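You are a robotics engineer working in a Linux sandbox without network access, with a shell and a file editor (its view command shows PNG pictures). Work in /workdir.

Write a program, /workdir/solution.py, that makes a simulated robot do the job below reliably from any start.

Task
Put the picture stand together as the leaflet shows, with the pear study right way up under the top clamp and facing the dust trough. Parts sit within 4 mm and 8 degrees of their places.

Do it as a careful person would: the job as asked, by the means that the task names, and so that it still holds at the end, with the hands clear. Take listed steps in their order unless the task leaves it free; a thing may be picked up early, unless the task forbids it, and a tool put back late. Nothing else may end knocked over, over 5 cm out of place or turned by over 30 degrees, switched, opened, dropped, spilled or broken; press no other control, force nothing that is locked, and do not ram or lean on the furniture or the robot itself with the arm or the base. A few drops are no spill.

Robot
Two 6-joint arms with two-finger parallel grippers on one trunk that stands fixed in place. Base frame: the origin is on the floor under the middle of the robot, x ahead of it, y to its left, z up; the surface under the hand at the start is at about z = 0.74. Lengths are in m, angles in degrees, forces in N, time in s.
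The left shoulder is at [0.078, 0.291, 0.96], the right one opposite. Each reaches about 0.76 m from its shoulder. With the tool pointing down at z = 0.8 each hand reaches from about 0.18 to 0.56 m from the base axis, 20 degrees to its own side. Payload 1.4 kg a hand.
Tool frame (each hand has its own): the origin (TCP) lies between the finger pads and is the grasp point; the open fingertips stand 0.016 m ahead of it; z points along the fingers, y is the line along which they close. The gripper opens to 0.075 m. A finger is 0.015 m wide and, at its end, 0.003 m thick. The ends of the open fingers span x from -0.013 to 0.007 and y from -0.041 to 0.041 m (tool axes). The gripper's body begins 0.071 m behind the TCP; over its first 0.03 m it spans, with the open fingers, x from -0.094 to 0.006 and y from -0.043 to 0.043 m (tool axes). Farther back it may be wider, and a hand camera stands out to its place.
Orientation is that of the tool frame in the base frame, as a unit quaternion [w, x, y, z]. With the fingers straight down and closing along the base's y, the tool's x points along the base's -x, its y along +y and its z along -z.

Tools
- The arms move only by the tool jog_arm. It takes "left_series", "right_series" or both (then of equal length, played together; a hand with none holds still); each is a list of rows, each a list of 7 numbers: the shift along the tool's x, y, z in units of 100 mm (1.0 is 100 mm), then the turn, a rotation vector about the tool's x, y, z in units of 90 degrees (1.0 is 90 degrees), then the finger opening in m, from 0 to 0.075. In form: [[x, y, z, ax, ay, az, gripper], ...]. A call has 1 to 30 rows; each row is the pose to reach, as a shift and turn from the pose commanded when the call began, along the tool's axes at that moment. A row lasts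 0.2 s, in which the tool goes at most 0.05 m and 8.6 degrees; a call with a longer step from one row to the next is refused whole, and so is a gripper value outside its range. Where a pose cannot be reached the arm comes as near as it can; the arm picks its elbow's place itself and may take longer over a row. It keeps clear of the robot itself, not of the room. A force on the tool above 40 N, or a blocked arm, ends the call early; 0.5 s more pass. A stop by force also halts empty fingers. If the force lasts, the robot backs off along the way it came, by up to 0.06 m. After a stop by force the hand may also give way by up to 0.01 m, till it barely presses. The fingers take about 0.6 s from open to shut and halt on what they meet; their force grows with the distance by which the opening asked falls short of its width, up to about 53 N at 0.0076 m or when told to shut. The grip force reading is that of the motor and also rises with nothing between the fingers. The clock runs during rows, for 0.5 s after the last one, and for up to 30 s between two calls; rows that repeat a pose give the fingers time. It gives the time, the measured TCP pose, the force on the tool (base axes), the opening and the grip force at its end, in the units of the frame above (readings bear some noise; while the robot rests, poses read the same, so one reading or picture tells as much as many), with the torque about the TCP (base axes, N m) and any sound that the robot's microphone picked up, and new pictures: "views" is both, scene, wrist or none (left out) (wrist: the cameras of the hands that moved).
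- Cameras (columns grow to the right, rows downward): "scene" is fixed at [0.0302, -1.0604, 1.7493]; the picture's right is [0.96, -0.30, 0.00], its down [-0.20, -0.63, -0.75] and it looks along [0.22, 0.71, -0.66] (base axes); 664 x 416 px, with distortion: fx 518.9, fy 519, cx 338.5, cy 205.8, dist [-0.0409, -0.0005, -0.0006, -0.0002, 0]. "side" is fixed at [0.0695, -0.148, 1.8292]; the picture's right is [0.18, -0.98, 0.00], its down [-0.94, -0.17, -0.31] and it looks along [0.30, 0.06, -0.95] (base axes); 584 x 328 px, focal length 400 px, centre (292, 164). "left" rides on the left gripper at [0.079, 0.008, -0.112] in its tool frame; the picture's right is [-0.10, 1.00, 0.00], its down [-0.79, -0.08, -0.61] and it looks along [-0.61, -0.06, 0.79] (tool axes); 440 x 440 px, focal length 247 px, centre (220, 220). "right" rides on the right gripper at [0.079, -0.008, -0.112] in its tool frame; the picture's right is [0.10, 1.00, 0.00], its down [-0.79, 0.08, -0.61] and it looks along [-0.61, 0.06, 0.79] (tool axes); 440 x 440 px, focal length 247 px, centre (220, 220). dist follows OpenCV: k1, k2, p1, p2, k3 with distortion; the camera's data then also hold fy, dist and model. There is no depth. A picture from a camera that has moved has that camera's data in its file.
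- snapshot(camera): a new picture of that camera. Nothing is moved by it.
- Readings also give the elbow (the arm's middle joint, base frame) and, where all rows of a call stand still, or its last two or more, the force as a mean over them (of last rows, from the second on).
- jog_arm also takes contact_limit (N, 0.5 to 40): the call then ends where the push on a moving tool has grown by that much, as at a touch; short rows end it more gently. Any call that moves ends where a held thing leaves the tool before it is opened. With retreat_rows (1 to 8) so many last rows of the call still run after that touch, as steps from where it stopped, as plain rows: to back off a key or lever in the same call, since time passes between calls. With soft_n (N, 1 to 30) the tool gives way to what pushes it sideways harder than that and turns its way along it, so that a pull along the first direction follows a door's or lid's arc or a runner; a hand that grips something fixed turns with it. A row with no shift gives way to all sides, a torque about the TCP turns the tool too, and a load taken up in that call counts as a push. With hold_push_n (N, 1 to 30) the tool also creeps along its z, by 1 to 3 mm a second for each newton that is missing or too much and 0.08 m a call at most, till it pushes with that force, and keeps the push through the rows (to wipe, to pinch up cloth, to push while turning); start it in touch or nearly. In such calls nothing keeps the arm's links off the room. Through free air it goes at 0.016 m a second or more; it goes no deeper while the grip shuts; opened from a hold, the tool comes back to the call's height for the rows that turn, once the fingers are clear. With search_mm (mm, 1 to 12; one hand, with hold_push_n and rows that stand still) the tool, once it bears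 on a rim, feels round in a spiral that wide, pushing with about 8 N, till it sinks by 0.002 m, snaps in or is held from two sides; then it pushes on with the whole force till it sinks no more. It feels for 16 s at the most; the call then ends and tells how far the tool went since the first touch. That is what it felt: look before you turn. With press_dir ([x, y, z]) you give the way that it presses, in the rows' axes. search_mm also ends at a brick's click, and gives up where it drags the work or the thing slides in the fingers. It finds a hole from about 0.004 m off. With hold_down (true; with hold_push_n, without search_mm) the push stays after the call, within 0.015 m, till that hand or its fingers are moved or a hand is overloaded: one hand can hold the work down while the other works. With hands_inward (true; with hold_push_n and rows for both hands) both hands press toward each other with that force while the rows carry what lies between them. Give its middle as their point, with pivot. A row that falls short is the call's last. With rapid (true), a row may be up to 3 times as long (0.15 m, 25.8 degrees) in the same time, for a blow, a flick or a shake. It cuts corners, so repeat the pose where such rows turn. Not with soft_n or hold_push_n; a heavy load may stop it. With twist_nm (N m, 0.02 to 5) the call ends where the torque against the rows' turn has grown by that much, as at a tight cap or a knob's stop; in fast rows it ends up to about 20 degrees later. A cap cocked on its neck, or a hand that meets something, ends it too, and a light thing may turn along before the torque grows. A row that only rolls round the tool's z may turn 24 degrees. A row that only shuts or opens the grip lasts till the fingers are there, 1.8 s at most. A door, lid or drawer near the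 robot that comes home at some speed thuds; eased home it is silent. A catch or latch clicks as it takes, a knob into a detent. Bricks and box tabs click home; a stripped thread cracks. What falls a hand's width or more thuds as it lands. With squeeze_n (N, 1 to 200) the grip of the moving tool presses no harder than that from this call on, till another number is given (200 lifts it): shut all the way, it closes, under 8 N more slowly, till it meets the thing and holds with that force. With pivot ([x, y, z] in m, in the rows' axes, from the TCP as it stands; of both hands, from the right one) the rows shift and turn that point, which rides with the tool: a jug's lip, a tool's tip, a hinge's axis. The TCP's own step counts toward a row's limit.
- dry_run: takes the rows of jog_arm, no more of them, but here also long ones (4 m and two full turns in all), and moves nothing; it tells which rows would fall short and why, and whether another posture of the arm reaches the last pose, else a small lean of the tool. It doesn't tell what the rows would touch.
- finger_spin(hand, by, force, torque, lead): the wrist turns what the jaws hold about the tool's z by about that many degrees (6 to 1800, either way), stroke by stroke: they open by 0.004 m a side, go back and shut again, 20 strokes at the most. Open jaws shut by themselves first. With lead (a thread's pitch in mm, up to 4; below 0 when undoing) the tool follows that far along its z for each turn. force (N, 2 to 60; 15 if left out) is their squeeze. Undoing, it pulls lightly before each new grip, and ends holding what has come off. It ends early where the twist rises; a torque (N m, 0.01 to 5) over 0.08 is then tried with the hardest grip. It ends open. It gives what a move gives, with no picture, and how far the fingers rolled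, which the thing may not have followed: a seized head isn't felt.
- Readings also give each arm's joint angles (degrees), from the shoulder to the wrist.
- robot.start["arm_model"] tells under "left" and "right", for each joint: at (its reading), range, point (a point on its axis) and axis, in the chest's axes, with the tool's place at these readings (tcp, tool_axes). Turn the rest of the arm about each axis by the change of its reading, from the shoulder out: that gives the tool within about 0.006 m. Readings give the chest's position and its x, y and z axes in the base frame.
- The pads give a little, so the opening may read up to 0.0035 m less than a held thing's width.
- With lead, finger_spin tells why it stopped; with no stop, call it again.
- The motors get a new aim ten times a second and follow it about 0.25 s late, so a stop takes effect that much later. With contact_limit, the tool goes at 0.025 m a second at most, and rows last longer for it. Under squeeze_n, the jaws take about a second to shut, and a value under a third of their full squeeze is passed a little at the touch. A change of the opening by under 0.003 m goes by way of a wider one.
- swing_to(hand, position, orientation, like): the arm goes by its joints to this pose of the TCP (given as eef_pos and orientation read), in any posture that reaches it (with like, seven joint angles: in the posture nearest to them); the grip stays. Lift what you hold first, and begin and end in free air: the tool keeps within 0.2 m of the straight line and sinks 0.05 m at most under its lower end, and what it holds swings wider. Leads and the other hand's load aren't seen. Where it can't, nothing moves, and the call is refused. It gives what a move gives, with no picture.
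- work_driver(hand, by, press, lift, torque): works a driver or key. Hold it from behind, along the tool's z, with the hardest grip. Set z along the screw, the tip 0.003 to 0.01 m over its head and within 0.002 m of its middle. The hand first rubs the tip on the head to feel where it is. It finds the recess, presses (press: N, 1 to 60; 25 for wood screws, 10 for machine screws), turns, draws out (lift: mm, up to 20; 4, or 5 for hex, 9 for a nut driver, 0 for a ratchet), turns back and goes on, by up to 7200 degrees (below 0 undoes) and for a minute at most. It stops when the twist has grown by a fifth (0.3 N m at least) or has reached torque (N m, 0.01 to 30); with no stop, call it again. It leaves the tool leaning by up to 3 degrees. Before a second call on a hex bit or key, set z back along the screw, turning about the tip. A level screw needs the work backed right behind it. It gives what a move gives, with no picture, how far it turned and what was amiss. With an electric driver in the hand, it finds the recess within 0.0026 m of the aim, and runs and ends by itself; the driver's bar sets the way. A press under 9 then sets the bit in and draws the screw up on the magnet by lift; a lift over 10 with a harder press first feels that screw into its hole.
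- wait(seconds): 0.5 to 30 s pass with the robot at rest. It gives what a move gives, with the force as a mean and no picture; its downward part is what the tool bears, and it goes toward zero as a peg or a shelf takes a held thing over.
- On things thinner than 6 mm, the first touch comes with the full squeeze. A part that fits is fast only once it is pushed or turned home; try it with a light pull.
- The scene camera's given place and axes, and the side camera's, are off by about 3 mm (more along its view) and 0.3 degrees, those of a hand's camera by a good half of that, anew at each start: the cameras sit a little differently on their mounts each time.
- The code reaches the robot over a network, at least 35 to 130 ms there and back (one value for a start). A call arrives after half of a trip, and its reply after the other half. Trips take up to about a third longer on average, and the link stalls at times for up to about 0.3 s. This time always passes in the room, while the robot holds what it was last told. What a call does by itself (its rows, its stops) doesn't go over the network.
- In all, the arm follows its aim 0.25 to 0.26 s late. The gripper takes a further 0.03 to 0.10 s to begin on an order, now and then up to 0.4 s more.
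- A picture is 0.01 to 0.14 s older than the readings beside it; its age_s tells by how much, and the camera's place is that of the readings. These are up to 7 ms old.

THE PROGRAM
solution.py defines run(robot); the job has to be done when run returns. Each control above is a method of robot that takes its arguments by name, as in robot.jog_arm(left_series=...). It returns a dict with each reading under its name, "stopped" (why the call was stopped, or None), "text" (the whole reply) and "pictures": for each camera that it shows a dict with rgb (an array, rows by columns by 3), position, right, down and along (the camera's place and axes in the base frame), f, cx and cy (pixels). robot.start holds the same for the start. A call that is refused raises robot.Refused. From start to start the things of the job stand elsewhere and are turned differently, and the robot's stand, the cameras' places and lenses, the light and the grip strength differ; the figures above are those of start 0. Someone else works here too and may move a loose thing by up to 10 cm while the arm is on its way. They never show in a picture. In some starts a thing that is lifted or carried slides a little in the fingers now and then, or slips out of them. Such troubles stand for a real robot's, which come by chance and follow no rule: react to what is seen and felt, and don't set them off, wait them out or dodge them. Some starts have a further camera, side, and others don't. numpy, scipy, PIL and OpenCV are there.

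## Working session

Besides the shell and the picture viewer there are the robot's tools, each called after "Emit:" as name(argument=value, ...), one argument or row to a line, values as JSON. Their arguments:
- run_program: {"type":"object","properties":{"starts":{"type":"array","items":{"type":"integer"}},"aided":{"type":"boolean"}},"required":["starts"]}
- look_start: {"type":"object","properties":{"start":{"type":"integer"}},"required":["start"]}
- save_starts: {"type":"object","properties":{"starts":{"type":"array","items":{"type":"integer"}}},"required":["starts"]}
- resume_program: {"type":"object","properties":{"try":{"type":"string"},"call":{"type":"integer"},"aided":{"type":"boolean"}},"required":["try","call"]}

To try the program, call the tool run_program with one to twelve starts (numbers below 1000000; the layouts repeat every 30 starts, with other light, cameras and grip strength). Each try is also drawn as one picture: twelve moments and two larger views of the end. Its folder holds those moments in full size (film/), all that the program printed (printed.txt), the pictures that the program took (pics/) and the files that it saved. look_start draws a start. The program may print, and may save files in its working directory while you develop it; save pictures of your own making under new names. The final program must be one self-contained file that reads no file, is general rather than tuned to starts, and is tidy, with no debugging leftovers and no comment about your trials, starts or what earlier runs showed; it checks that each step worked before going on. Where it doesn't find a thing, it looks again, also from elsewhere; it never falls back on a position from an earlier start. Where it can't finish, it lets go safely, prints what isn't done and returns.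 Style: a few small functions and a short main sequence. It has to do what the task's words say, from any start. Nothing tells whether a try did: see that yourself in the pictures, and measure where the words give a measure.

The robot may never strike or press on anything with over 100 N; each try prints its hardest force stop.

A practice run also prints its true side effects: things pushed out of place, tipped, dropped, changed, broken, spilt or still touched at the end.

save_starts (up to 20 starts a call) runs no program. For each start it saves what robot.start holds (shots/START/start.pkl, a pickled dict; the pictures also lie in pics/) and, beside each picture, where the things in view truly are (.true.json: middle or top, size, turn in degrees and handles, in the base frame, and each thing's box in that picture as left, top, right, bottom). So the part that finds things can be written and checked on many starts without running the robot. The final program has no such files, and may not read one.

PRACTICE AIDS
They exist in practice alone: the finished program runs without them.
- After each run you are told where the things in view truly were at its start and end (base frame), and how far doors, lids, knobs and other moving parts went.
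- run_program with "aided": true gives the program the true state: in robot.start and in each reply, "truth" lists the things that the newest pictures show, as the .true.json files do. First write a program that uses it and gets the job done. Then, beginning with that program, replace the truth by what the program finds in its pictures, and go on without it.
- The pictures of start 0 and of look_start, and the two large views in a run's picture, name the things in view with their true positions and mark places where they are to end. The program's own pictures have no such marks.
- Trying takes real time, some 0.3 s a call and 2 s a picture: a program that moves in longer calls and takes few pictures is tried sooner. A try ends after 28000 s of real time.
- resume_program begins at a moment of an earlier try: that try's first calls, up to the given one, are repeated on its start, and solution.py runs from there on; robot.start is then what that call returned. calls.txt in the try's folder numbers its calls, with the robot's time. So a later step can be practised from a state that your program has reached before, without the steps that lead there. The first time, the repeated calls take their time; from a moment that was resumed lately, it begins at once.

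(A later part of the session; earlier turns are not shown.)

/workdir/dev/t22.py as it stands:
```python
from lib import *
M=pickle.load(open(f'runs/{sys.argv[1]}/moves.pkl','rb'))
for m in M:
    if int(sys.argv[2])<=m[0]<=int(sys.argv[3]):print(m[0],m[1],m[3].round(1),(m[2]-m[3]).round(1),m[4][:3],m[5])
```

Emit:
run_program(
  starts=[31,32,33,34,36,37,38,39,40,41,42,43],
  aided=true,
)

```text
start 31: the program ran to its end; ended at 1292 s after 686 calls; force stops 0; side effects: stand clamp is still touched; picture: runs/020_start31/film.png
truly, at the start (base frame, m): square upright middle [0.568, 0.16, 0.864], turned -90.0 degrees; square upright middle [0.568, 0.07, 0.864], turned -90.0 degrees; grooved ledge middle [0.298, 0.011, 0.757], turned 93.0 degrees; small pear study middle [0.543, -0.415, 0.819], turned -90.0 degrees; top clamp middle [0.473, 0.222, 0.764], turned 178.0 degrees; dust trough middle [0.336, -0.344, 0.761], turned 103.0 degrees; stand foot middle [0.483, -0.15, 0.779], turned -90.0 degrees; picture stand work board middle [0.463, -0.15, 0.76], turned -90.0 degrees
truly, at the end (base frame, m): square upright middle [0.513, -0.065, 0.882], turned -90.0 degrees; square upright middle [0.513, -0.235, 0.882], turned -90.0 degrees; grooved ledge middle [0.504, -0.15, 0.818], turned -90.0 degrees; small pear study middle [0.491, -0.15, 0.883], turned -90.0 degrees; top clamp middle [0.347, 0.002, 1.06], turned 99.0 degrees; dust trough middle [0.445, -0.151, 0.776], turned -90.0 degrees; stand foot middle [0.483, -0.15, 0.779], turned -90.0 degrees; picture stand work board middle [0.463, -0.15, 0.76], turned -90.0 degrees
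Looking again: the top clamp does not go in.
Looking again: the top clamp is not where it should be.
Looking again: the top clamp is not where it should be.
Looking again: the top clamp does not go in.
Looking again: the top clamp is not where it should be.
CRASH    assert STATE["troubles"] < 5, "too many troubles"
           ^^^^^^^^^^^^^^^^^^^^^
AssertionError: too many troubles

start 32: the program ran to its end; ended at 836 s after 395 calls; force stops 0; side effects: none; picture: runs/020_start32/film.png
truly, at the start (base frame, m): square upright middle [0.568, 0.11, 0.864], turned -90.0 degrees; square upright middle [0.568, 0.02, 0.864], turned -90.0 degrees; grooved ledge middle [0.327, 0.03, 0.766], turned -86.0 degrees; small pear study middle [0.543, -0.465, 0.819], turned -90.0 degrees; top clamp middle [0.463, 0.06, 0.768], turned -90.0 degrees; dust trough middle [0.429, -0.433, 0.761], turned 78.0 degrees; stand foot middle [0.483, -0.2, 0.779], turned -90.0 degrees; picture stand work board middle [0.463, -0.2, 0.76], turned -90.0 degrees
truly, at the end (base frame, m): square upright middle [0.514, -0.114, 0.882], turned -90.0 degrees; square upright middle [0.514, -0.284, 0.882], turned -90.0 degrees; grooved ledge middle [0.504, -0.199, 0.818], turned -90.0 degrees; small pear study middle [0.491, -0.2, 0.883], turned -90.0 degrees; top clamp middle [0.505, -0.198, 0.949], turned -90.0 degrees; dust trough middle [0.446, -0.2, 0.776], turned -90.0 degrees

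start 33: the program ran to its end; ended at 1112 s after 518 calls; force stops 0; side effects: none; picture: runs/020_start33/film.png
truly, at the start (base frame, m): square upright middle [0.568, 0.21, 0.864], turned -90.0 degrees; square upright middle [0.568, 0.12, 0.864], turned -90.0 degrees; grooved ledge middle [0.38, 0.226, 0.767], turned -110.0 degrees; small pear study middle [0.543, -0.365, 0.819], turned -90.0 degrees; top clamp middle [0.496, 0.244, 0.768], turned 95.0 degrees; dust trough middle [0.386, -0.335, 0.761], turned 150.0 degrees; stand foot middle [0.483, -0.1, 0.779], turned -90.0 degrees; picture stand work board middle [0.463, -0.1, 0.76], turned -90.0 degrees
truly, at the end (base frame, m): square upright middle [0.514, -0.016, 0.882], turned -90.0 degrees; square upright middle [0.514, -0.186, 0.882], turned -90.0 degrees; grooved ledge middle [0.504, -0.101, 0.818], turned -90.0 degrees; small pear study middle [0.491, -0.1, 0.883], turned -90.0 degrees; top clamp middle [0.505, -0.101, 0.949], turned -90.0 degrees; dust trough middle [0.445, -0.099, 0.776], turned -90.0 degrees
Looking again: the right upright is not where it should be.
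Looking again: the right upright is not where it should be.
Looking again: the right upright is not where it should be.
Looking again: the dust trough is not where it should be.

start 34: the program ran to its end; ended at 751 s after 357 calls; force stops 0; side effects: none; picture: runs/020_start34/film.png
truly, at the start (base frame, m): square upright middle [0.518, 0.11, 0.864], turned -90.0 degrees; square upright middle [0.518, 0.02, 0.864], turned -90.0 degrees; grooved ledge middle [0.276, 0.019, 0.766], turned -70.0 degrees; small pear study middle [0.493, -0.465, 0.819], turned -90.0 degrees; top clamp middle [0.413, 0.06, 0.768], turned -90.0 degrees; dust trough middle [0.276, -0.446, 0.761], turned 83.0 degrees; stand foot middle [0.433, -0.2, 0.779], turned -90.0 degrees; picture stand work board middle [0.413, -0.2, 0.76], turned -90.0 degrees
truly, at the end (base frame, m): square upright middle [0.464, -0.114, 0.882], turned -90.0 degrees; square upright middle [0.464, -0.284, 0.882], turned -90.0 degrees; grooved ledge middle [0.454, -0.2, 0.818], turned -90.0 degrees; small pear study middle [0.441, -0.2, 0.883], turned -90.0 degrees; top clamp middle [0.455, -0.199, 0.949], turned -90.0 degrees; dust trough middle [0.395, -0.199, 0.776], turned -90.0 degrees

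start 36: the program ran to its end; ended at 765 s after 354 calls; force stops 0; side effects: none; picture: runs/020_start36/film.png
truly, at the start (base frame, m): square upright middle [0.568, 0.16, 0.864], turned -90.0 degrees; square upright middle [0.568, 0.07, 0.864], turned -90.0 degrees; grooved ledge middle [0.325, 0.044, 0.765], turned 98.0 degrees; small pear study middle [0.543, -0.415, 0.819], turned -90.0 degrees; top clamp middle [0.463, 0.11, 0.768], turned -90.0 degrees; dust trough middle [0.324, -0.357, 0.761], turned 94.0 degrees; stand foot middle [0.483, -0.15, 0.779], turned -90.0 degrees; picture stand work board middle [0.463, -0.15, 0.76], turned -90.0 degrees
truly, at the end (base frame, m): square upright middle [0.513, -0.064, 0.882], turned 180.0 degrees; square upright middle [0.513, -0.234, 0.882], turned -90.0 degrees; grooved ledge middle [0.504, -0.149, 0.818], turned -90.0 degrees; small pear study middle [0.543, -0.415, 0.819], turned -90.0 degrees; top clamp middle [0.463, 0.11, 0.768], turned -90.0 degrees; dust trough middle [0.444, -0.149, 0.776], turned -90.0 degrees; picture stand work board middle [0.463, -0.15, 0.76], turned -90.0 degrees; stand foot middle [0.483, -0.15, 0.779], turned -90.0 degrees
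Looking again: no hand can take the pear study.
Looking again: no hand can take the pear study.
Looking again: no hand can take the pear study.
Looking again: no hand can take the pear study.
Looking again: no hand can take the pear study.
CRASH    assert STATE["troubles"] < 5, "too many troubles"
           ^^^^^^^^^^^^^^^^^^^^^
AssertionError: too many troubles

start 37: the program ran to its end; ended at 400 s after 129 calls; force stops 0; side effects: stand upright1 is still touched; picture: runs/020_start37/film.png
truly, at the start (base frame, m): square upright middle [0.568, 0.16, 0.864], turned -90.0 degrees; square upright middle [0.568, 0.07, 0.864], turned -90.0 degrees; grooved ledge middle [0.363, 0.11, 0.768], turned -90.0 degrees; small pear study middle [0.543, -0.415, 0.819], turned -90.0 degrees; top clamp middle [0.463, 0.11, 0.768], turned -90.0 degrees; dust trough middle [0.353, -0.418, 0.761], turned 81.0 degrees; stand foot middle [0.483, -0.15, 0.779], turned -90.0 degrees; picture stand work board middle [0.463, -0.15, 0.76], turned -90.0 degrees
truly, at the end (base frame, m): square upright middle [0.57, 0.097, 0.864], turned -91.0 degrees; square upright middle [0.512, -0.238, 1.003], turned -90.0 degrees; grooved ledge middle [0.363, 0.052, 0.768], turned -91.0 degrees; small pear study middle [0.53, -0.477, 0.819], turned -91.0 degrees; top clamp middle [0.463, 0.05, 0.768], turned -91.0 degrees; dust trough middle [0.34, -0.475, 0.761], turned 79.0 degrees; stand foot middle [0.477, -0.211, 0.779], turned -91.0 degrees; picture stand work board middle [0.457, -0.211, 0.76], turned -91.0 degrees; leaflet middle [0.744, -0.218, 0.873], turned -87.0 degrees
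Looking again: the foot is not where it should be.
CRASH 8, in find
    raise Trouble(f"the {missing[0].name} is not to be seen")
<run_path>.Trouble: the foot is not to be seen

start 38: the program ran to its end; ended at 373 s after 186 calls; force stops 0; side effects: none; picture: runs/020_start38/film.png
truly, at the start (base frame, m): square upright middle [0.518, 0.21, 0.864], turned -90.0 degrees; square upright middle [0.518, 0.12, 0.864], turned -90.0 degrees; grooved ledge middle [0.239, 0.153, 0.756], turned -87.0 degrees; small pear study middle [0.493, -0.365, 0.819], turned -90.0 degrees; top clamp middle [0.413, 0.16, 0.768], turned -90.0 degrees; dust trough middle [0.31, -0.415, 0.761], turned -113.0 degrees; stand foot middle [0.433, -0.1, 0.779], turned -90.0 degrees; picture stand work board middle [0.413, -0.1, 0.76], turned -90.0 degrees
truly, at the end (base frame, m): square upright middle [0.416, -0.091, 0.882], turned -67.0 degrees; square upright middle [0.482, -0.247, 0.882], turned -67.0 degrees; grooved ledge middle [0.252, 0.118, 0.755], turned -86.0 degrees; small pear study middle [0.506, -0.406, 0.819], turned -91.0 degrees; top clamp middle [0.431, 0.121, 0.768], turned -90.0 degrees; dust trough middle [0.322, -0.452, 0.761], turned -114.0 degrees; leaflet middle [0.755, -0.123, 0.873], turned -96.0 degrees; picture stand work board middle [0.429, -0.139, 0.76], turned -91.0 degrees; stand foot middle [0.422, -0.181, 0.779], turned -67.0 degrees
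Looking again: something keeps the fingers off the ledge.
CRASH pped in row 7 (right hand): the arm was blocked (hand on something outside); the commanded pose is now the measured one

start 39: the program did not end by itself; ended at 118 s after 44 calls; force stops 0; side effects: stand upright1 is still touched; picture: runs/020_start39/film.png
truly, at the start (base frame, m): square upright middle [0.518, 0.21, 0.864], turned -90.0 degrees; square upright middle [0.518, 0.12, 0.864], turned -90.0 degrees; grooved ledge middle [0.262, 0.063, 0.761], turned -83.0 degrees; small pear study middle [0.493, -0.365, 0.819], turned -90.0 degrees; top clamp middle [0.413, 0.16, 0.768], turned -90.0 degrees; dust trough middle [0.296, -0.348, 0.761], turned -35.0 degrees; picture stand work board middle [0.413, -0.1, 0.76], turned -90.0 degrees; stand foot middle [0.433, -0.1, 0.779], turned -90.0 degrees
truly, at the end (base frame, m): square upright middle [0.518, 0.21, 0.864], turned -90.0 degrees; square upright middle [0.46, -0.184, 0.941], turned -90.0 degrees; grooved ledge middle [0.262, 0.063, 0.761], turned -83.0 degrees; small pear study middle [0.493, -0.365, 0.819], turned -90.0 degrees; top clamp middle [0.413, 0.16, 0.768], turned -90.0 degrees; dust trough middle [0.296, -0.348, 0.761], turned -35.0 degrees; stand foot middle [0.433, -0.1, 0.779], turned -90.0 degrees; picture stand work board middle [0.413, -0.1, 0.76], turned -90.0 degrees; leaflet middle [0.696, -0.114, 0.873], turned -93.0 degrees

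start 40: the program ran to its end; ended at 1021 s after 468 calls; force stops 0; side effects: stand board is still touched; picture: runs/020_start40/film.png
truly, at the start (base frame, m): square upright middle [0.518, 0.06, 0.864], turned -90.0 degrees; square upright middle [0.518, -0.03, 0.864], turned -90.0 degrees; grooved ledge middle [0.295, -0.049, 0.767], turned -85.0 degrees; small pear study middle [0.493, -0.515, 0.819], turned -90.0 degrees; top clamp middle [0.413, 0.01, 0.768], turned -90.0 degrees; dust trough middle [0.372, -0.568, 0.761], turned -113.0 degrees; picture stand work board middle [0.413, -0.25, 0.76], turned -90.0 degrees; stand foot middle [0.433, -0.25, 0.779], turned -90.0 degrees
truly, at the end (base frame, m): square upright middle [0.463, -0.164, 0.882], turned 180.0 degrees; square upright middle [0.463, -0.334, 0.882], turned -90.0 degrees; grooved ledge middle [0.453, -0.249, 0.818], turned -90.0 degrees; small pear study middle [0.44, -0.248, 0.883], turned -90.0 degrees; top clamp middle [0.413, 0.01, 0.768], turned -90.0 degrees; dust trough middle [0.394, -0.25, 0.776], turned 90.0 degrees; stand foot middle [0.433, -0.25, 0.779], turned -90.0 degrees; picture stand work board middle [0.413, -0.25, 0.76], turned -90.0 degrees; leaflet middle [0.69, -0.243, 0.873], turned -91.0 degrees
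Looking again: the left upright is not where it should be.
Looking again: the fingers missed the top clamp.
Looking again: the fingers missed the top clamp.
Looking again: the fingers missed the top clamp.
Looking again: the fingers missed the top clamp.
CRASH    assert STATE["troubles"] < 5, "too many troubles"
           ^^^^^^^^^^^^^^^^^^^^^
AssertionError: too many troubles

start 41: the program ran to its end; ended at 1225 s after 577 calls; force stops 1, the hardest at 62 N; side effects: none; picture: runs/020_start41/film.png
truly, at the start (base frame, m): square upright middle [0.518, 0.11, 0.864], turned -90.0 degrees; square upright middle [0.518, 0.02, 0.864], turned -90.0 degrees; grooved ledge middle [0.322, 0.102, 0.766], turned 82.0 degrees; small pear study middle [0.493, -0.465, 0.819], turned -90.0 degrees; top clamp middle [0.443, 0.103, 0.766], turned 81.0 degrees; dust trough middle [0.346, -0.445, 0.761], turned -25.0 degrees; picture stand work board middle [0.413, -0.2, 0.76], turned -90.0 degrees; stand foot middle [0.433, -0.2, 0.779], turned -90.0 degrees
truly, at the end (base frame, m): square upright middle [0.469, -0.117, 0.882], turned -87.0 degrees; square upright middle [0.479, -0.287, 0.882], turned -87.0 degrees; grooved ledge middle [0.464, -0.202, 0.818], turned -87.0 degrees; small pear study middle [0.451, -0.202, 0.883], turned -87.0 degrees; top clamp middle [0.465, -0.203, 0.949], turned -87.0 degrees; dust trough middle [0.405, -0.207, 0.776], turned 93.0 degrees
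Looking again: something keeps the fingers off the top clamp.
Looking again: something keeps the fingers off the top clamp.
Looking again: stopped in row 6 (right hand): the force on the tool passed its limit at 62 N (the readings are from after the stop); the commanded pose is now the measured one.
Looking again: something keeps the fingers off the top clamp.

start 42: the program ran to its end; ended at 743 s after 352 calls; force stops 0; side effects: none; picture: runs/020_start42/film.png
truly, at the start (base frame, m): square upright middle [0.518, 0.21, 0.864], turned -90.0 degrees; square upright middle [0.518, 0.12, 0.864], turned -90.0 degrees; grooved ledge middle [0.349, 0.189, 0.767], turned -91.0 degrees; small pear study middle [0.493, -0.365, 0.819], turned -90.0 degrees; top clamp middle [0.413, 0.16, 0.768], turned -90.0 degrees; dust trough middle [0.309, -0.358, 0.761], turned -172.0 degrees; picture stand work board middle [0.413, -0.1, 0.76], turned -90.0 degrees; stand foot middle [0.433, -0.1, 0.779], turned -90.0 degrees
truly, at the end (base frame, m): square upright middle [0.464, -0.015, 0.882], turned -90.0 degrees; square upright middle [0.464, -0.185, 0.882], turned -90.0 degrees; grooved ledge middle [0.454, -0.099, 0.818], turned -90.0 degrees; small pear study middle [0.442, -0.099, 0.883], turned -90.0 degrees; top clamp middle [0.456, -0.101, 0.949], turned -90.0 degrees; dust trough middle [0.396, -0.1, 0.776], turned -90.0 degrees

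start 43: the program ran to its end; ended at 1087 s after 527 calls; force stops 0; side effects: stand study is still touched; picture: runs/020_start43/film.png
truly, at the start (base frame, m): square upright middle [0.568, 0.11, 0.864], turned -90.0 degrees; square upright middle [0.568, 0.02, 0.864], turned -90.0 degrees; grooved ledge middle [0.348, 0.099, 0.766], turned 103.0 degrees; small pear study middle [0.543, -0.465, 0.819], turned -90.0 degrees; top clamp middle [0.463, 0.06, 0.768], turned -90.0 degrees; dust trough middle [0.298, -0.411, 0.758], turned -97.0 degrees; stand foot middle [0.483, -0.2, 0.779], turned -90.0 degrees; picture stand work board middle [0.463, -0.2, 0.76], turned -90.0 degrees
truly, at the end (base frame, m): square upright middle [0.513, -0.115, 0.882], turned -90.0 degrees; square upright middle [0.513, -0.285, 0.882], turned -90.0 degrees; grooved ledge middle [0.504, -0.2, 0.818], turned -90.0 degrees; small pear study middle [0.358, -0.1, 1.026], turned -96.0 degrees; top clamp middle [0.463, 0.06, 0.768], turned -90.0 degrees; dust trough middle [0.444, -0.199, 0.776], turned 90.0 degrees; stand foot middle [0.483, -0.2, 0.779], turned -90.0 degrees; picture stand work board middle [0.463, -0.2, 0.76], turned -90.0 degrees
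Looking again: something keeps the fingers off the pear study.
CRASH in fit
    raise Trouble(f"the {part.name} could not be seated")
<run_path>.Trouble: the pear study could not be seated
```

```bash
cd /workdir
dev/s runs/020_start{31,33,37,38,39}; grep -h SOUND runs/020*/log.txt | cut -d' ' -f6- | sed 's/[0-9.]\+/N/g' | sort | uniq -c | sort -rn | head
```

```text
## 020_start31B 0.71 F 0.63 id trou 0.68 id ledg 0.78 id clam 0.68 
25 upri P2.1 57 g2 55 
40 upri 58 s71 61 s72 52 z-19 v S0.72/0.75 
67 upri P2.1 55 g2 62 
85 upri 64 s81 62 s83 55 z-25 v S0.73/0.70 
113 ledg P7.9 62 g2 67 
131 ledg H 54 g2 
150 ledg 65 s66 59 s76 60 z-43 vvvvvvvv S0.68/0.69 
191 trou P2.8 63 g1 63 
209 trou 61 s72 58 s72 61 z-6 v S0.73/0.75 
239 stud P17.3 62 g2 58 
259 stud H 66 g0 
280 stud H 65 g2 
300 stud 64 s71 59 s73 58 z2 65 s73 63 z-9 v S0.75/0.75 
348 clam P6.8 61 g1 49 
367 clam 47 s54 50 s70 47 z4 45 s67 44 z3 47 s70 46 z4 45 s68 50 z4 !! the top clamp does not go in F 0.72 
454 clam H 41 !! the top clamp is not where it should be F 0.76 
475 clam H 53 g1 
495 clam H 51 g1 
515 clam 43 s52 58 s66 53 z2 46 s64 52 z3 42 !! the top clamp is not where it should be F 0.71 
574 clam 52 s75 54 s74 57 z2 52 s72 55 z2 55 s77 53 z3 50 s78 57 z2 !! the top clamp does not go in F 0.61 
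658 clam H 49 g2 
678 clam H 40 !! the top clamp is not where it should be 
end cpu 123.521 real 1876.3938
## 020_start33B 0.71 F 0.56 id ledg 0.8 id trou 0.77 id clam 0.83 
24 upri P2.3 64 g0 44 
42 upri 42 !! the right upright is not where it should be F 0.59 
64 upri 40 !! the right upright is not where it should be F 0.59 
88 upri 43 !! the right upright is not where it should be F 0.58 
112 upri ih6,3,-2 55 s75 ih11,6,-2 71 s78 ih12,7,-1 61 z-20 v S0.83/0.78 
142 upri P2.1 65 g1 69 
160 upri 71 s72 70 s75 55 z-25 v S0.79/0.79 
188 ledg P8.7 70 g2 61 
207 ledg H 66 g0 
228 ledg 63 s77 57 s76 68 z-46 vvvvv S0.73/0.73 
264 trou P2.9 23 !! the dust trough is not where it should be F 0.12 id trou 0.76 
302 trou P2.8 55 g1 52 
320 trou 67 s72 68 s76 66 z-5 v S0.69/0.67 
349 stud P18.1 58 g2 64 
371 stud H ih1,0,5 65 g2 
391 stud H 64 g2 
411 stud 58 s79 64 s80 64 z-9 v S0.80/0.83 
441 clam P10.3 71 g1 67 
460 clam H 68 g1 
483 clam 59 s80 65 s79 71 z-32 v S0.65/0.75 
end cpu 109.4131 real 1489.7638
## 020_start37B 0.71 F 0.28 id ledg 0.8 id trou 0.75 id upri 0.65 id clam 0.43 F 0.18 id clam 0.89 id trou 0.8 id upri 0.52 F 0.39 id upri 0.73 
67 upri P2.2 62 g1 56 
84 upri 59 s17 !! the foot is not where it should be F 0.11 id upri 0.53 F 0.08 id trou 0.59 id ledg 0.64 id upri 0.59 F 0.07 id trou 0.58 
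end cpu 191.0027 real 791.3326
## 020_start38B 0.8 F 0.61 id clam 0.89 id trou 0.82 id ledg 0.77 
23 upri P2.3 50 g2 60 
40 upri 55 s76 64 s74 53 z-20 v S0.81/0.81 
70 upri P2.2 62 g1 53 
90 upri 66 s76 68 s76 51 z-25 vvvv S0.78/0.78 
136 ledg P8.5 !! right hand out of reach, approached as far as the arm can: row 20 ( 60 !! right hand out of reach, approached as far as the arm can: row 3 (r !! right hand out of reach, approached as far as the arm can: row 2 (r !! right hand out of reach, approached as far as the arm can: row 1 (r !! right hand out of reach, approached as far as the arm can: row 2 (r !! right hand out of reach, approached as far as the arm can: row 4 (r !! right hand out of reach, approached as far as the arm can: row 3 (r !! right hand out of reach, approached as far as the arm can: row 3 (r g37 !! something keeps the fingers off the ledge !! right hand out of reach, approached as far as the arm can: row 2 (r !! right hand out of reach, approached as far as the arm can: row 1 (r !! right hand out of reach, approached as far as the arm can: row 1 (r R0.23 !! left hand out of reach, approached as far as the arm can: row 1 (ro !! left hand out of reach, approached as far as the arm can: row 1 (ro !! left hand out of reach, approached as far as the arm can: row 3 (ro !! left hand out of reach, approached as far as the arm can: row 3 (ro !! left hand out of reach, approached as far as the arm can: row 2 (ro !! right hand out of reach, approached as far as the arm can: row 6 (r !! the right wrist leant on something, up to 21 N !! left hand out of reach, approached as far as the arm can: row 2 (ro !! right hand out of reach, approached as far as the arm can: row 7 (r !! right hand out of reach, approached as far as the arm can: row 1 (r !! stops so far: 1 
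end cpu 48.9385 real 625.7477
## 020_start39B 0.71 F 0.61 id clam 0.88 id ledg 0.78 id trou 0.73 
24 upri P2.3 67 g2 69 
42 upri     126 stops so far: N, the hardest at N N
     21 right hand out of reach, approached as far as the arm can: row N (row N: the arm would meet the robot's body; short by N m and N degrees)
     12 right hand out of reach, approached as far as the arm can: row N (row N: joint N at its end (N is at the shoulder); short by N m and N degrees)
      6 right hand out of reach, approached as far as the arm can: row N (row N: the arm would meet the other arm; short by N m and N degrees)
      4 left hand out of reach, approached as far as the arm can: row N (row N: the arm would meet the robot's body; short by N m and N degrees)
      3 right hand out of reach, approached as far as the arm can: row N (row N: the arm can't take that pose from this posture; short by N m and N degrees)
      2 right hand out of reach, approached as far as the arm can: row N (row N: the arm is stretched; short by N m and N degrees)
      1 the right wrist leant on something, up to N N
      1 stops so far: N
      1 left hand out of reach, approached as far as the arm can: row N (row N: the arm can't take that pose from this posture; short by N m and N degrees)
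```

```bash
cd /workdir && W=260 X='orient|match|\] look|presence|stops so' dev/l 020_start38 136 | head -40; ./py dev/t22.py 020_start38 137 175
```

```text
[136 272s] seated 0.78 0.78 [ 0.6  0.2 -0.7  0.0  0.1 -0.0] foot [20.0 -0.4 -0.6 -0.0 -0.2 -0.1]
[136 272s] ========= ledge state 136 real 511
[136 272s] plan_pick ledge [(13.8, 'left', 'pad[0, 35, 7] z[0.0, -0.26, -0.97] x[-0.0, 0.97, -0.26]'), (8.5, 'right', 'pad[0, 0, 7] z[-0.0, 0.71, -0.71] x[0.0, -0.71, -0.71]')]
[142 302s] SOUND   right hand out of reach, approached as far as the arm can: row 20 (row 20: the arm would meet the robot's body; short by 0.009 m and 0.0 degrees)
[147 309s] SOUND   right hand out of reach, approached as far as the arm can: row 3 (row 3: the arm would meet the robot's body; short by 0.01 m and 1.0 degrees)
[148 310s] SOUND   right hand out of reach, approached as far as the arm can: row 2 (row 2: the arm would meet the robot's body; short by 0.009 m and 1.0 degrees)
[149 311s] SOUND   right hand out of reach, approached as far as the arm can: row 1 (row 1: the arm would meet the robot's body; short by 0.009 m and 3.0 degrees)
[150 312s] SOUND   right hand out of reach, approached as far as the arm can: row 2 (row 2: the arm would meet the robot's body; short by 0.007 m and 1.0 degrees)
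[151 313s] SOUND   right hand out of reach, approached as far as the arm can: row 4 (row 4: the arm would meet the robot's body; short by 0.008 m and 1.0 degrees)
[152 314s] SOUND   right hand out of reach, approached as far as the arm can: row 3 (row 3: the arm would meet the robot's body; short by 0.004 m and 0.0 degrees)
[153 316s] SOUND   right hand out of reach, approached as far as the arm can: row 3 (row 3: the arm would meet the robot's body; short by 0.007 m and 1.0 degrees)
[154 317s] grasp error [-29.0 -11.9 -19.1  -2.6   5.5   0.8]
[154 317s] TROUBLE something keeps the fingers off the ledge
[160 324s] SOUND   right hand out of reach, approached as far as the arm can: row 2 (row 2: the arm can't take that pose from this posture; short by 0.029 m and 0.0 degrees)
[162 329s] SOUND   right hand out of reach, approached as far as the arm can: row 1 (row 1: the arm can't take that pose from this posture; short by 0.042 m and 1.0 degrees)
[163 330s] SOUND   right hand out of reach, approached as far as the arm can: row 1 (row 1: the arm can't take that pose from this posture; short by 0.036 m and 6.0 degrees)
[164 331s] route left 0.2284 13 [28.0 28.0]
[166 341s] SOUND   left hand out of reach, approached as far as the arm can: row 1 (row 1: the arm would meet the robot's body; short by 0.01 m and 7.0 degrees)
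[167 342s] SOUND   left hand out of reach, approached as far as the arm can: row 1 (row 1: the arm would meet the robot's body; short by 0.009 m and 2.0 degrees)
[170 345s] SOUND   left hand out of reach, approached as far as the arm can: row 3 (row 3: the arm would meet the robot's body; short by 0.015 m and 10.0 degrees)
[171 347s] SOUND   left hand out of reach, approached as far as the arm can: row 3 (row 3: joint 4 at its end (1 is at the shoulder); short by 0.004 m and 3.0 degrees)
[175 351s] SOUND   left hand out of reach, approached as far as the arm can: row 2 (row 2: the arm would meet the robot's body; short by 0.009 m and 9.0 degrees)
[177 355s] SOUND   right hand out of reach, approached as far as the arm can: row 6 (row 6: the arm would meet the robot's body; short by 0.026 m and 5.0 degrees)
[178 361s] SOUND   the right wrist leant on something, up to 21 N
[180 364s] SOUND   left hand out of reach, approached as far as the arm can: row 2 (row 2: the arm can't take that pose from this posture; short by 0.02 m and 7.0 degrees)
[182 368s] SOUND   right hand out of reach, approached as far as the arm can: row 7 (row 7: the arm is stretched; short by 0.044 m and 6.0 degrees)
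[183 369s] SOUND   right hand out of reach, approached as far as the arm can: row 1 (row 1: the arm is stretched; short by 0.008 m and 3.0 degrees)
[186 373s] STOPPED stopped in row 7 (right hand): the arm was blocked (hand on something outside); the commanded pose is now the measured one
[186 373s] bove exception, another exception occurred:
[186 373s] end cpu 48.9385 real 625.7477
138 left [-60.1   0.1  95.3  79.8  90.   -0.2] [-0.2 -0.3  0.2  0.8  0.6 -0.4] [1.1 1.6 1.4] 0.0352
139 right [-59.7   0.2  95.   80.1  90.1   0.3] [-0.6  0.4 -0.7 -0.6 -0.3 -0.9] [-0.7  2.8 -2.1] 0.0352
140 right [-59.8   0.4  94.8  80.1  90.1  -0. ] [-0.5  0.2 -0.5 -0.7 -0.3 -0.5] [-2.2  3.3 -1.9] 0.0682
142 right [ 66.8  27.8 120.3 -15.   77.6 -25.6] [-0.3  1.6  5.7 -7.1 -0.4  1.3] [-0.2  0.1  1.6] 0.0682
143 left [-21.4   8.3 143.9  33.4  49.3  26.8] [ 0.2  0.   0.7 -0.6 -0.9  0.6] [0.5 0.8 0.9] 0.0352
147 right [ 67.4  29.6 118.7 -15.3  78.8 -25.1] [ 1.1  3.3  4.9 -9.2  1.8  1.3] [-0.7 -2.6  2.3] 0.0682
148 right [ 67.4  29.6 118.6 -15.3  78.8 -25. ] [  1.4   4.3   6.7 -12.1   2.3   1.5] [-1.4 -3.1  0.2] 0.0682
149 right [ 67.4  29.6 118.6 -15.3  78.8 -25. ] [  1.8   5.3   8.1 -12.1   2.9   1.7] [-0.6 -3.1  1.7] 0.0682
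150 right [ 67.5  29.9 117.  -13.2  79.  -25. ] [  2.    5.9   9.6 -14.2   3.2   2. ] [-1.4 -3.3  1.4] 0.0682
151 right [ 68.   34.  111.1  -9.9  79.5 -24.8] [  2.4   7.5  11.  -18.4   3.5   2.5] [0.6 0.4 2.8] 0.0682
152 right [ 68.   34.1 109.9  -7.6  79.6 -24.8] [  2.6   7.5  12.2 -20.6   3.8   2.8] [1.3 0.  1.1] 0.0682
153 right [ 68.4  34.  107.5  -4.3  80.  -24.4] [  2.5   7.5  14.6 -23.9   3.9   2.7] [ 0.8 -0.3  1.3] 0.0682
154 right [ 68.6  34.5 108.1  -4.8  80.4 -24.2] [  2.5   7.1  14.1 -23.4   3.7   2.6] [1.6 1.  0.7] 0.0682
155 left [-21.3   8.4 144.   33.6  49.3  26.8] [-0.  -0.1 -0.  -0.1  0.   0.1] [0.2 0.5 0.3] 0.0352
156 left [-21.3   8.3 144.   33.6  49.3  26.8] [-0.  0.  0. -0. -0. -0.] [0.3 0.8 0. ] 0.0531
157 left [-25.4   6.2 141.3  42.3  49.5  21.8] [-0.3 -0.8 -0.9  0.7  0.9 -0.7] [ 0.1 -0.6 -1.3] 0.0531
158 right [ 67.   34.4  87.7  15.5  78.5 -25.7] [  1.6   0.1  20.3 -20.3   1.9   1.4] [-1.  -1.8 -0.5] 0.0682
159 right [ 66.   43.5  53.8  39.9  77.  -26.7] [  1.1  -9.1  33.9 -24.4   1.5   1. ] [-1.8 -3.9 -1.4] 0.0749
160 right [ 65.2  55.9  21.7  58.5  75.9 -27.4] [ -0.1 -17.9  35.9 -16.3   0.1  -0.3] [-2.5 -3.1 -1.4] 0.0749
161 left [-60.1  -0.1  95.2  80.2  89.8  -0.1] [-0.2 -0.5 -0.9  0.3  0.8 -0.4] [ 0.2 -1.  -2.8] 0.0531
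163 right [ 65.1  60.7  13.8  64.9  75.9 -27.3] [-125.4  -60.1   81.2   14.6   13.9   26.8] [-0.7  1.1  0.9] 0.0749
164 left [-60.   -0.1  95.2  80.2  90.3  -0.1] [-0.3 -0.5 -0.9  0.4  0.3 -0.4] [ 0.8  0.1 -1.2] 0.075
167 left [ 21.3 -63.7 134.8  76.9 101.  -21.3] [ 62.1  40.9  20.3 -47.   29.8 -91.8] [-0.1  0.4  1.9] 0.075
172 left [-42.5 -62.1 135.1  86.3  65.3 -46.7] [-10.3  59.1 -11.2  -4.4 -19.5 100.4] [ 0.2 -1.   2. ] 0.075
```

View /workdir/runs/020_start38/film.png

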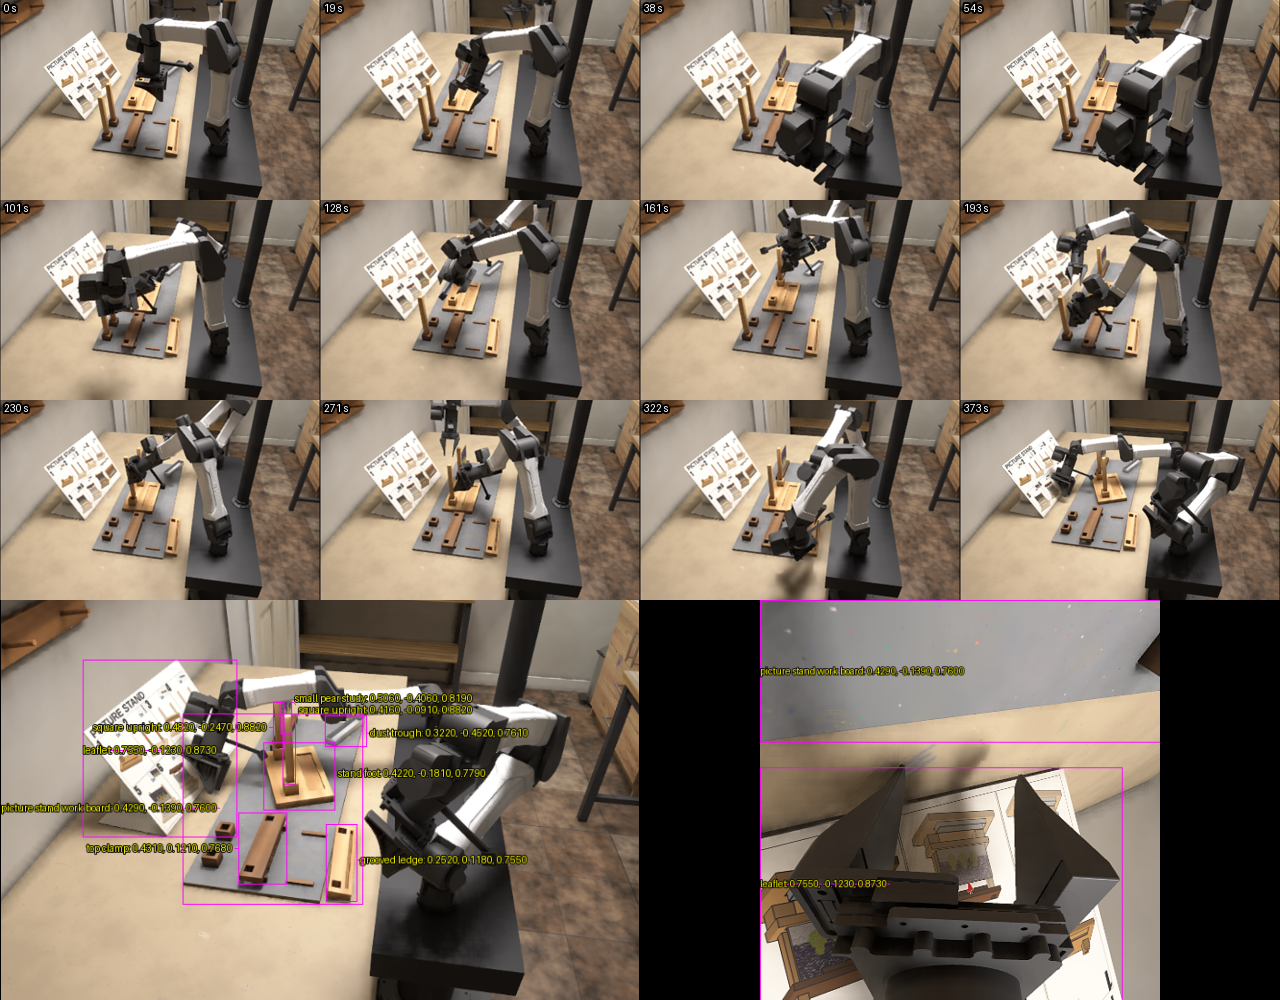

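```bash
cd /workdir && sed -i "s/        elif x.startswith(('TROUBLE','SOUND')):print('!!',x\[8:75\],end=' ')/        elif 'out of reach, appr' in x:print('<'+n+x.split(': ',2)[2][-52:-30]+'>',end='')\n        elif x.startswith(('TROUBLE','SOUND')) and 'stops so' not in x:print('!!',x[8:50],end=' ')/" dev/s; dev/s runs/020_start{36,40,41,43} | grep -v " upri\| ledg\| trou" | cut -c1-400; tail -5 runs/020_start39/log.txt | cut -c1-200; tail -3 runs/020_start39/calls.txt; cat runs/020_start39/printed.txt | tail -5;  W=200 X=match dev/l 020_start37 0 30
```

```text
243 stud !! no hand can take the pear study F 0.62 
270 stud !! no hand can take the pear study F 0.57 
298 stud !! no hand can take the pear study F 0.63 
326 stud !! no hand can take the pear study F 0.6 
354 stud !! no hand can take the pear study 
end cpu 83.6039 real 1131.5377
279 stud P4.5 64 g1 61 
297 stud 54 s64 62 s72 66 z-10 v S0.74/0.71 
330 clam P6.1 66 g1 !! the fingers missed the top clamp F 0.68 
373 clam P5.9 69 g2 !! the fingers missed the top clamp F 0.65 
412 clam P5.9 68 g1 !! the fingers missed the top clamp F 0.6 
455 clam P5.8 61 g0 !! the fingers missed the top clamp 
end cpu 99.2092 real 1346.5417
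248 stud P4.9 61 g1 60 
268 stud 62 s72 71 s75 68 z-0 65 s75 67 z-11 v S0.69/0.73 
314 clam P9.1 68 g2 65 
335 clam H 56 <344eet the other arm; sho><348eet the other arm; sho><349eet the other arm; sho>g24 !! something keeps the fingers off the top cl <361t the robot's body; sh><363 the robot's body; sho><366 the robot's body; sho>F 0.7 
370 clam <371 the robot's body; sho>H <374t the robot's body; sh>58 <379 at the shoulder); sho><383 at the shoulder); sho>g389 !! something keeps the fingers off the top cl <400 at the shoulder); sho><402 at the shoulder); sho><403 at the shoulder); sho><405 at the shoulder); sho><408s at the shoulder); sh><409 at the shoulder); sho>F 0.67 
413 clam <414 at the shoulder); sho>H <417 at the shoulder); sho>67 !! stopped in row 6 (right hand): the force o F 0.56 
439 clam H 62 <448 the robot's body; sho><449 the robot's body; sho><452t the robot's body; sh><453t the robot's body; sh><455 the robot's body; sho><457 the robot's body; sho><461 the robot's body; sho><462eet the other arm; sho><464eet the other arm; sho><466eet the other arm; sho>g247 !! something keeps the fingers off the top cl <468 at the shoulder); sho><469 at the shoulder); sho>F 0.22 id f
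494 clam H 54 g6 
517 clam H 52 g1 
538 clam 62 s40 55 s54 57 z-29 vv S0.52/0.68 
end cpu 115.5411 real 1725.1584
244 stud P17.6 60 g1 55 
261 stud H 55 g1 
280 stud H 69 g1 
301 stud H 67 g1 
321 stud H 63 g1 
342 stud H 66 g9 !! something keeps the fingers off the pear s F 0.47 id foot 0.59 
375 stud H 66 g1 
392 stud H 62 g2 
412 stud H 67 g1 
432 stud H 63 g2 
451 stud H 70 g1 
470 stud H 58 g2 
489 stud H 67 g2 
508 stud H 66 g1 
end cpu 117.7443 real 1587.9566
[42 108s] look 8 ['left', 'right'] ('right upright', [0.7, 0.73])
[42 108s] in hand [-1.1 -0.2 -0.1 -0.0 -0.1  0.0] 0.017
[42 108s] presence right upright 0.69
[42 108s] ========= right upright state 42 real 212
[42 108s] placing cost 1.6418
42 108.2 s snapshot
43 114.0 s jog_arm
44 118.0 s jog_arm
[2 1s] board [0.27 0.23 0.34 0.30 0.54 0.32 0.71 0.71 0.41 0.51 0.43 0.41] [ 459.8 -151.2  750.0   -0.0    0.0    0.1]
[9 27s] orient left [0.69] [1.7 2.3 4.3 1.5 0.4 5.7]
[9 27s] look 1 ['left'] None
[12 32s] orient left [0.61 0.61 0.61 0.61] [ 0.5 -4.9 -1.7 -1.1  0.3  0.5]
[12 32s] look 2 ['left'] None
[19 53s] orient right [0.79] [ 7.0  5.7 -1.8  0.2  1.2  3.2]
[19 53s] look 3 ['right'] None
[22 56s] orient right [0.84] [-3.5 -3.2 -0.5  0.2 -0.1 -0.1]
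[22 56s] look 4 ['right'] None
[24 58s] orient scene [0.80] [ 1.3  1.3 -3.7  0.1 -0.1  0.1]
[24 58s] look 5 ['scene'] None
[24 58s] presence [('foot', 0.74), ('pright', 0.6), ('pright', 0.28), (' study', 0.62)]
[24 58s] identify ledge [('ledge', 324, 0.8), ('rough', 232, 0.72), ('rough', 224, 0.72)] [359.6 108.7 767.8  -0.1  -1.7   0.2]
[24 58s] identify dust trough [('rough', 249, 0.75), ('rough', 41, 0.5), ('rough', 35, 0.49)] [ 349.8 -420.3  759.3   -0.1   -0.3   -9.4]
[24 58s] identify left upright [('right', 46, 0.65), ('right', 43, 0.65), ('right', 42, 0.64)] [ 190.0 -665.7  748.9  -17.8 -118.2 -117.4]
[24 58s] identify top clamp [('clamp', -13, 0.43), ('clamp', -44, 0.37), ('clamp', -46, 0.37)] [ 341.4 -431.4  771.4  -24.6    0.4  168.9]
[24 58s] look 6 ['left', 'left', 'right', 'right', 'scene'] None
    return _step(self, part)
  File "solution.py", line 1310, in step
    self.place(part, releases[costs.argmin()])
    ~~~~~~~~~~^^^^^^^^^^^^^^^^^^^^^^^^^^^^^^^^
  File "solution.py", line 1280, in place
    self.line_up(part, release)
    ~~~~~~~~~~~~^^^^^^^^^^^^^^^
  File "solution.py", line 1226, in line_up
    self.check_hold(part, and_stand=True)
    ~~~~~~~~~~~~~~~^^^^^^^^^^^^^^^^^^^^^^
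  File "solution.py", line 1169, in check_hold
    self.confirm(views, self.stand, FAINT)
    ~~~~~~~~~~~~^^^^^^^^^^^^^^^^^^^^^^^^^^
  File "solution.py", line 1137, in confirm
    raise Trouble(f"the {subjects[0].name} is not where it should be")
<run_path>.Trouble: the foot is not where it should be

During handling of the above exception, another exception occurred:

Traceback (most recent call last):
  File "solution.py", line 1474, in run
    _run(Logged(robot))
    ~~~~^^^^^^^^^^^^^^^
  File "solution.py", line 1346, in run
    fitter.fit(part)
    ~~~~~~~~~~^^^^^^
  File "solution.py", line 1445, in fit
    return _fit(self, part)
  File "solution.py", line 1338, in fit
    self.recover(part)
    ~~~~~~~~~~~~^^^^^^
  File "solution.py", line 1460, in recover
    return _recover(self, part)
  File "solution.py", line 1327, in recover
    self.find(any_way_up=fallen)
    ~~~~~~~~~^^^^^^^^^^^^^^^^^^^
  File "solution.py", line 1118, in find
    raise Trouble(f"the {missing[0].name} is not to be seen")
<run_path>.Trouble: the foot is not to be seen
```

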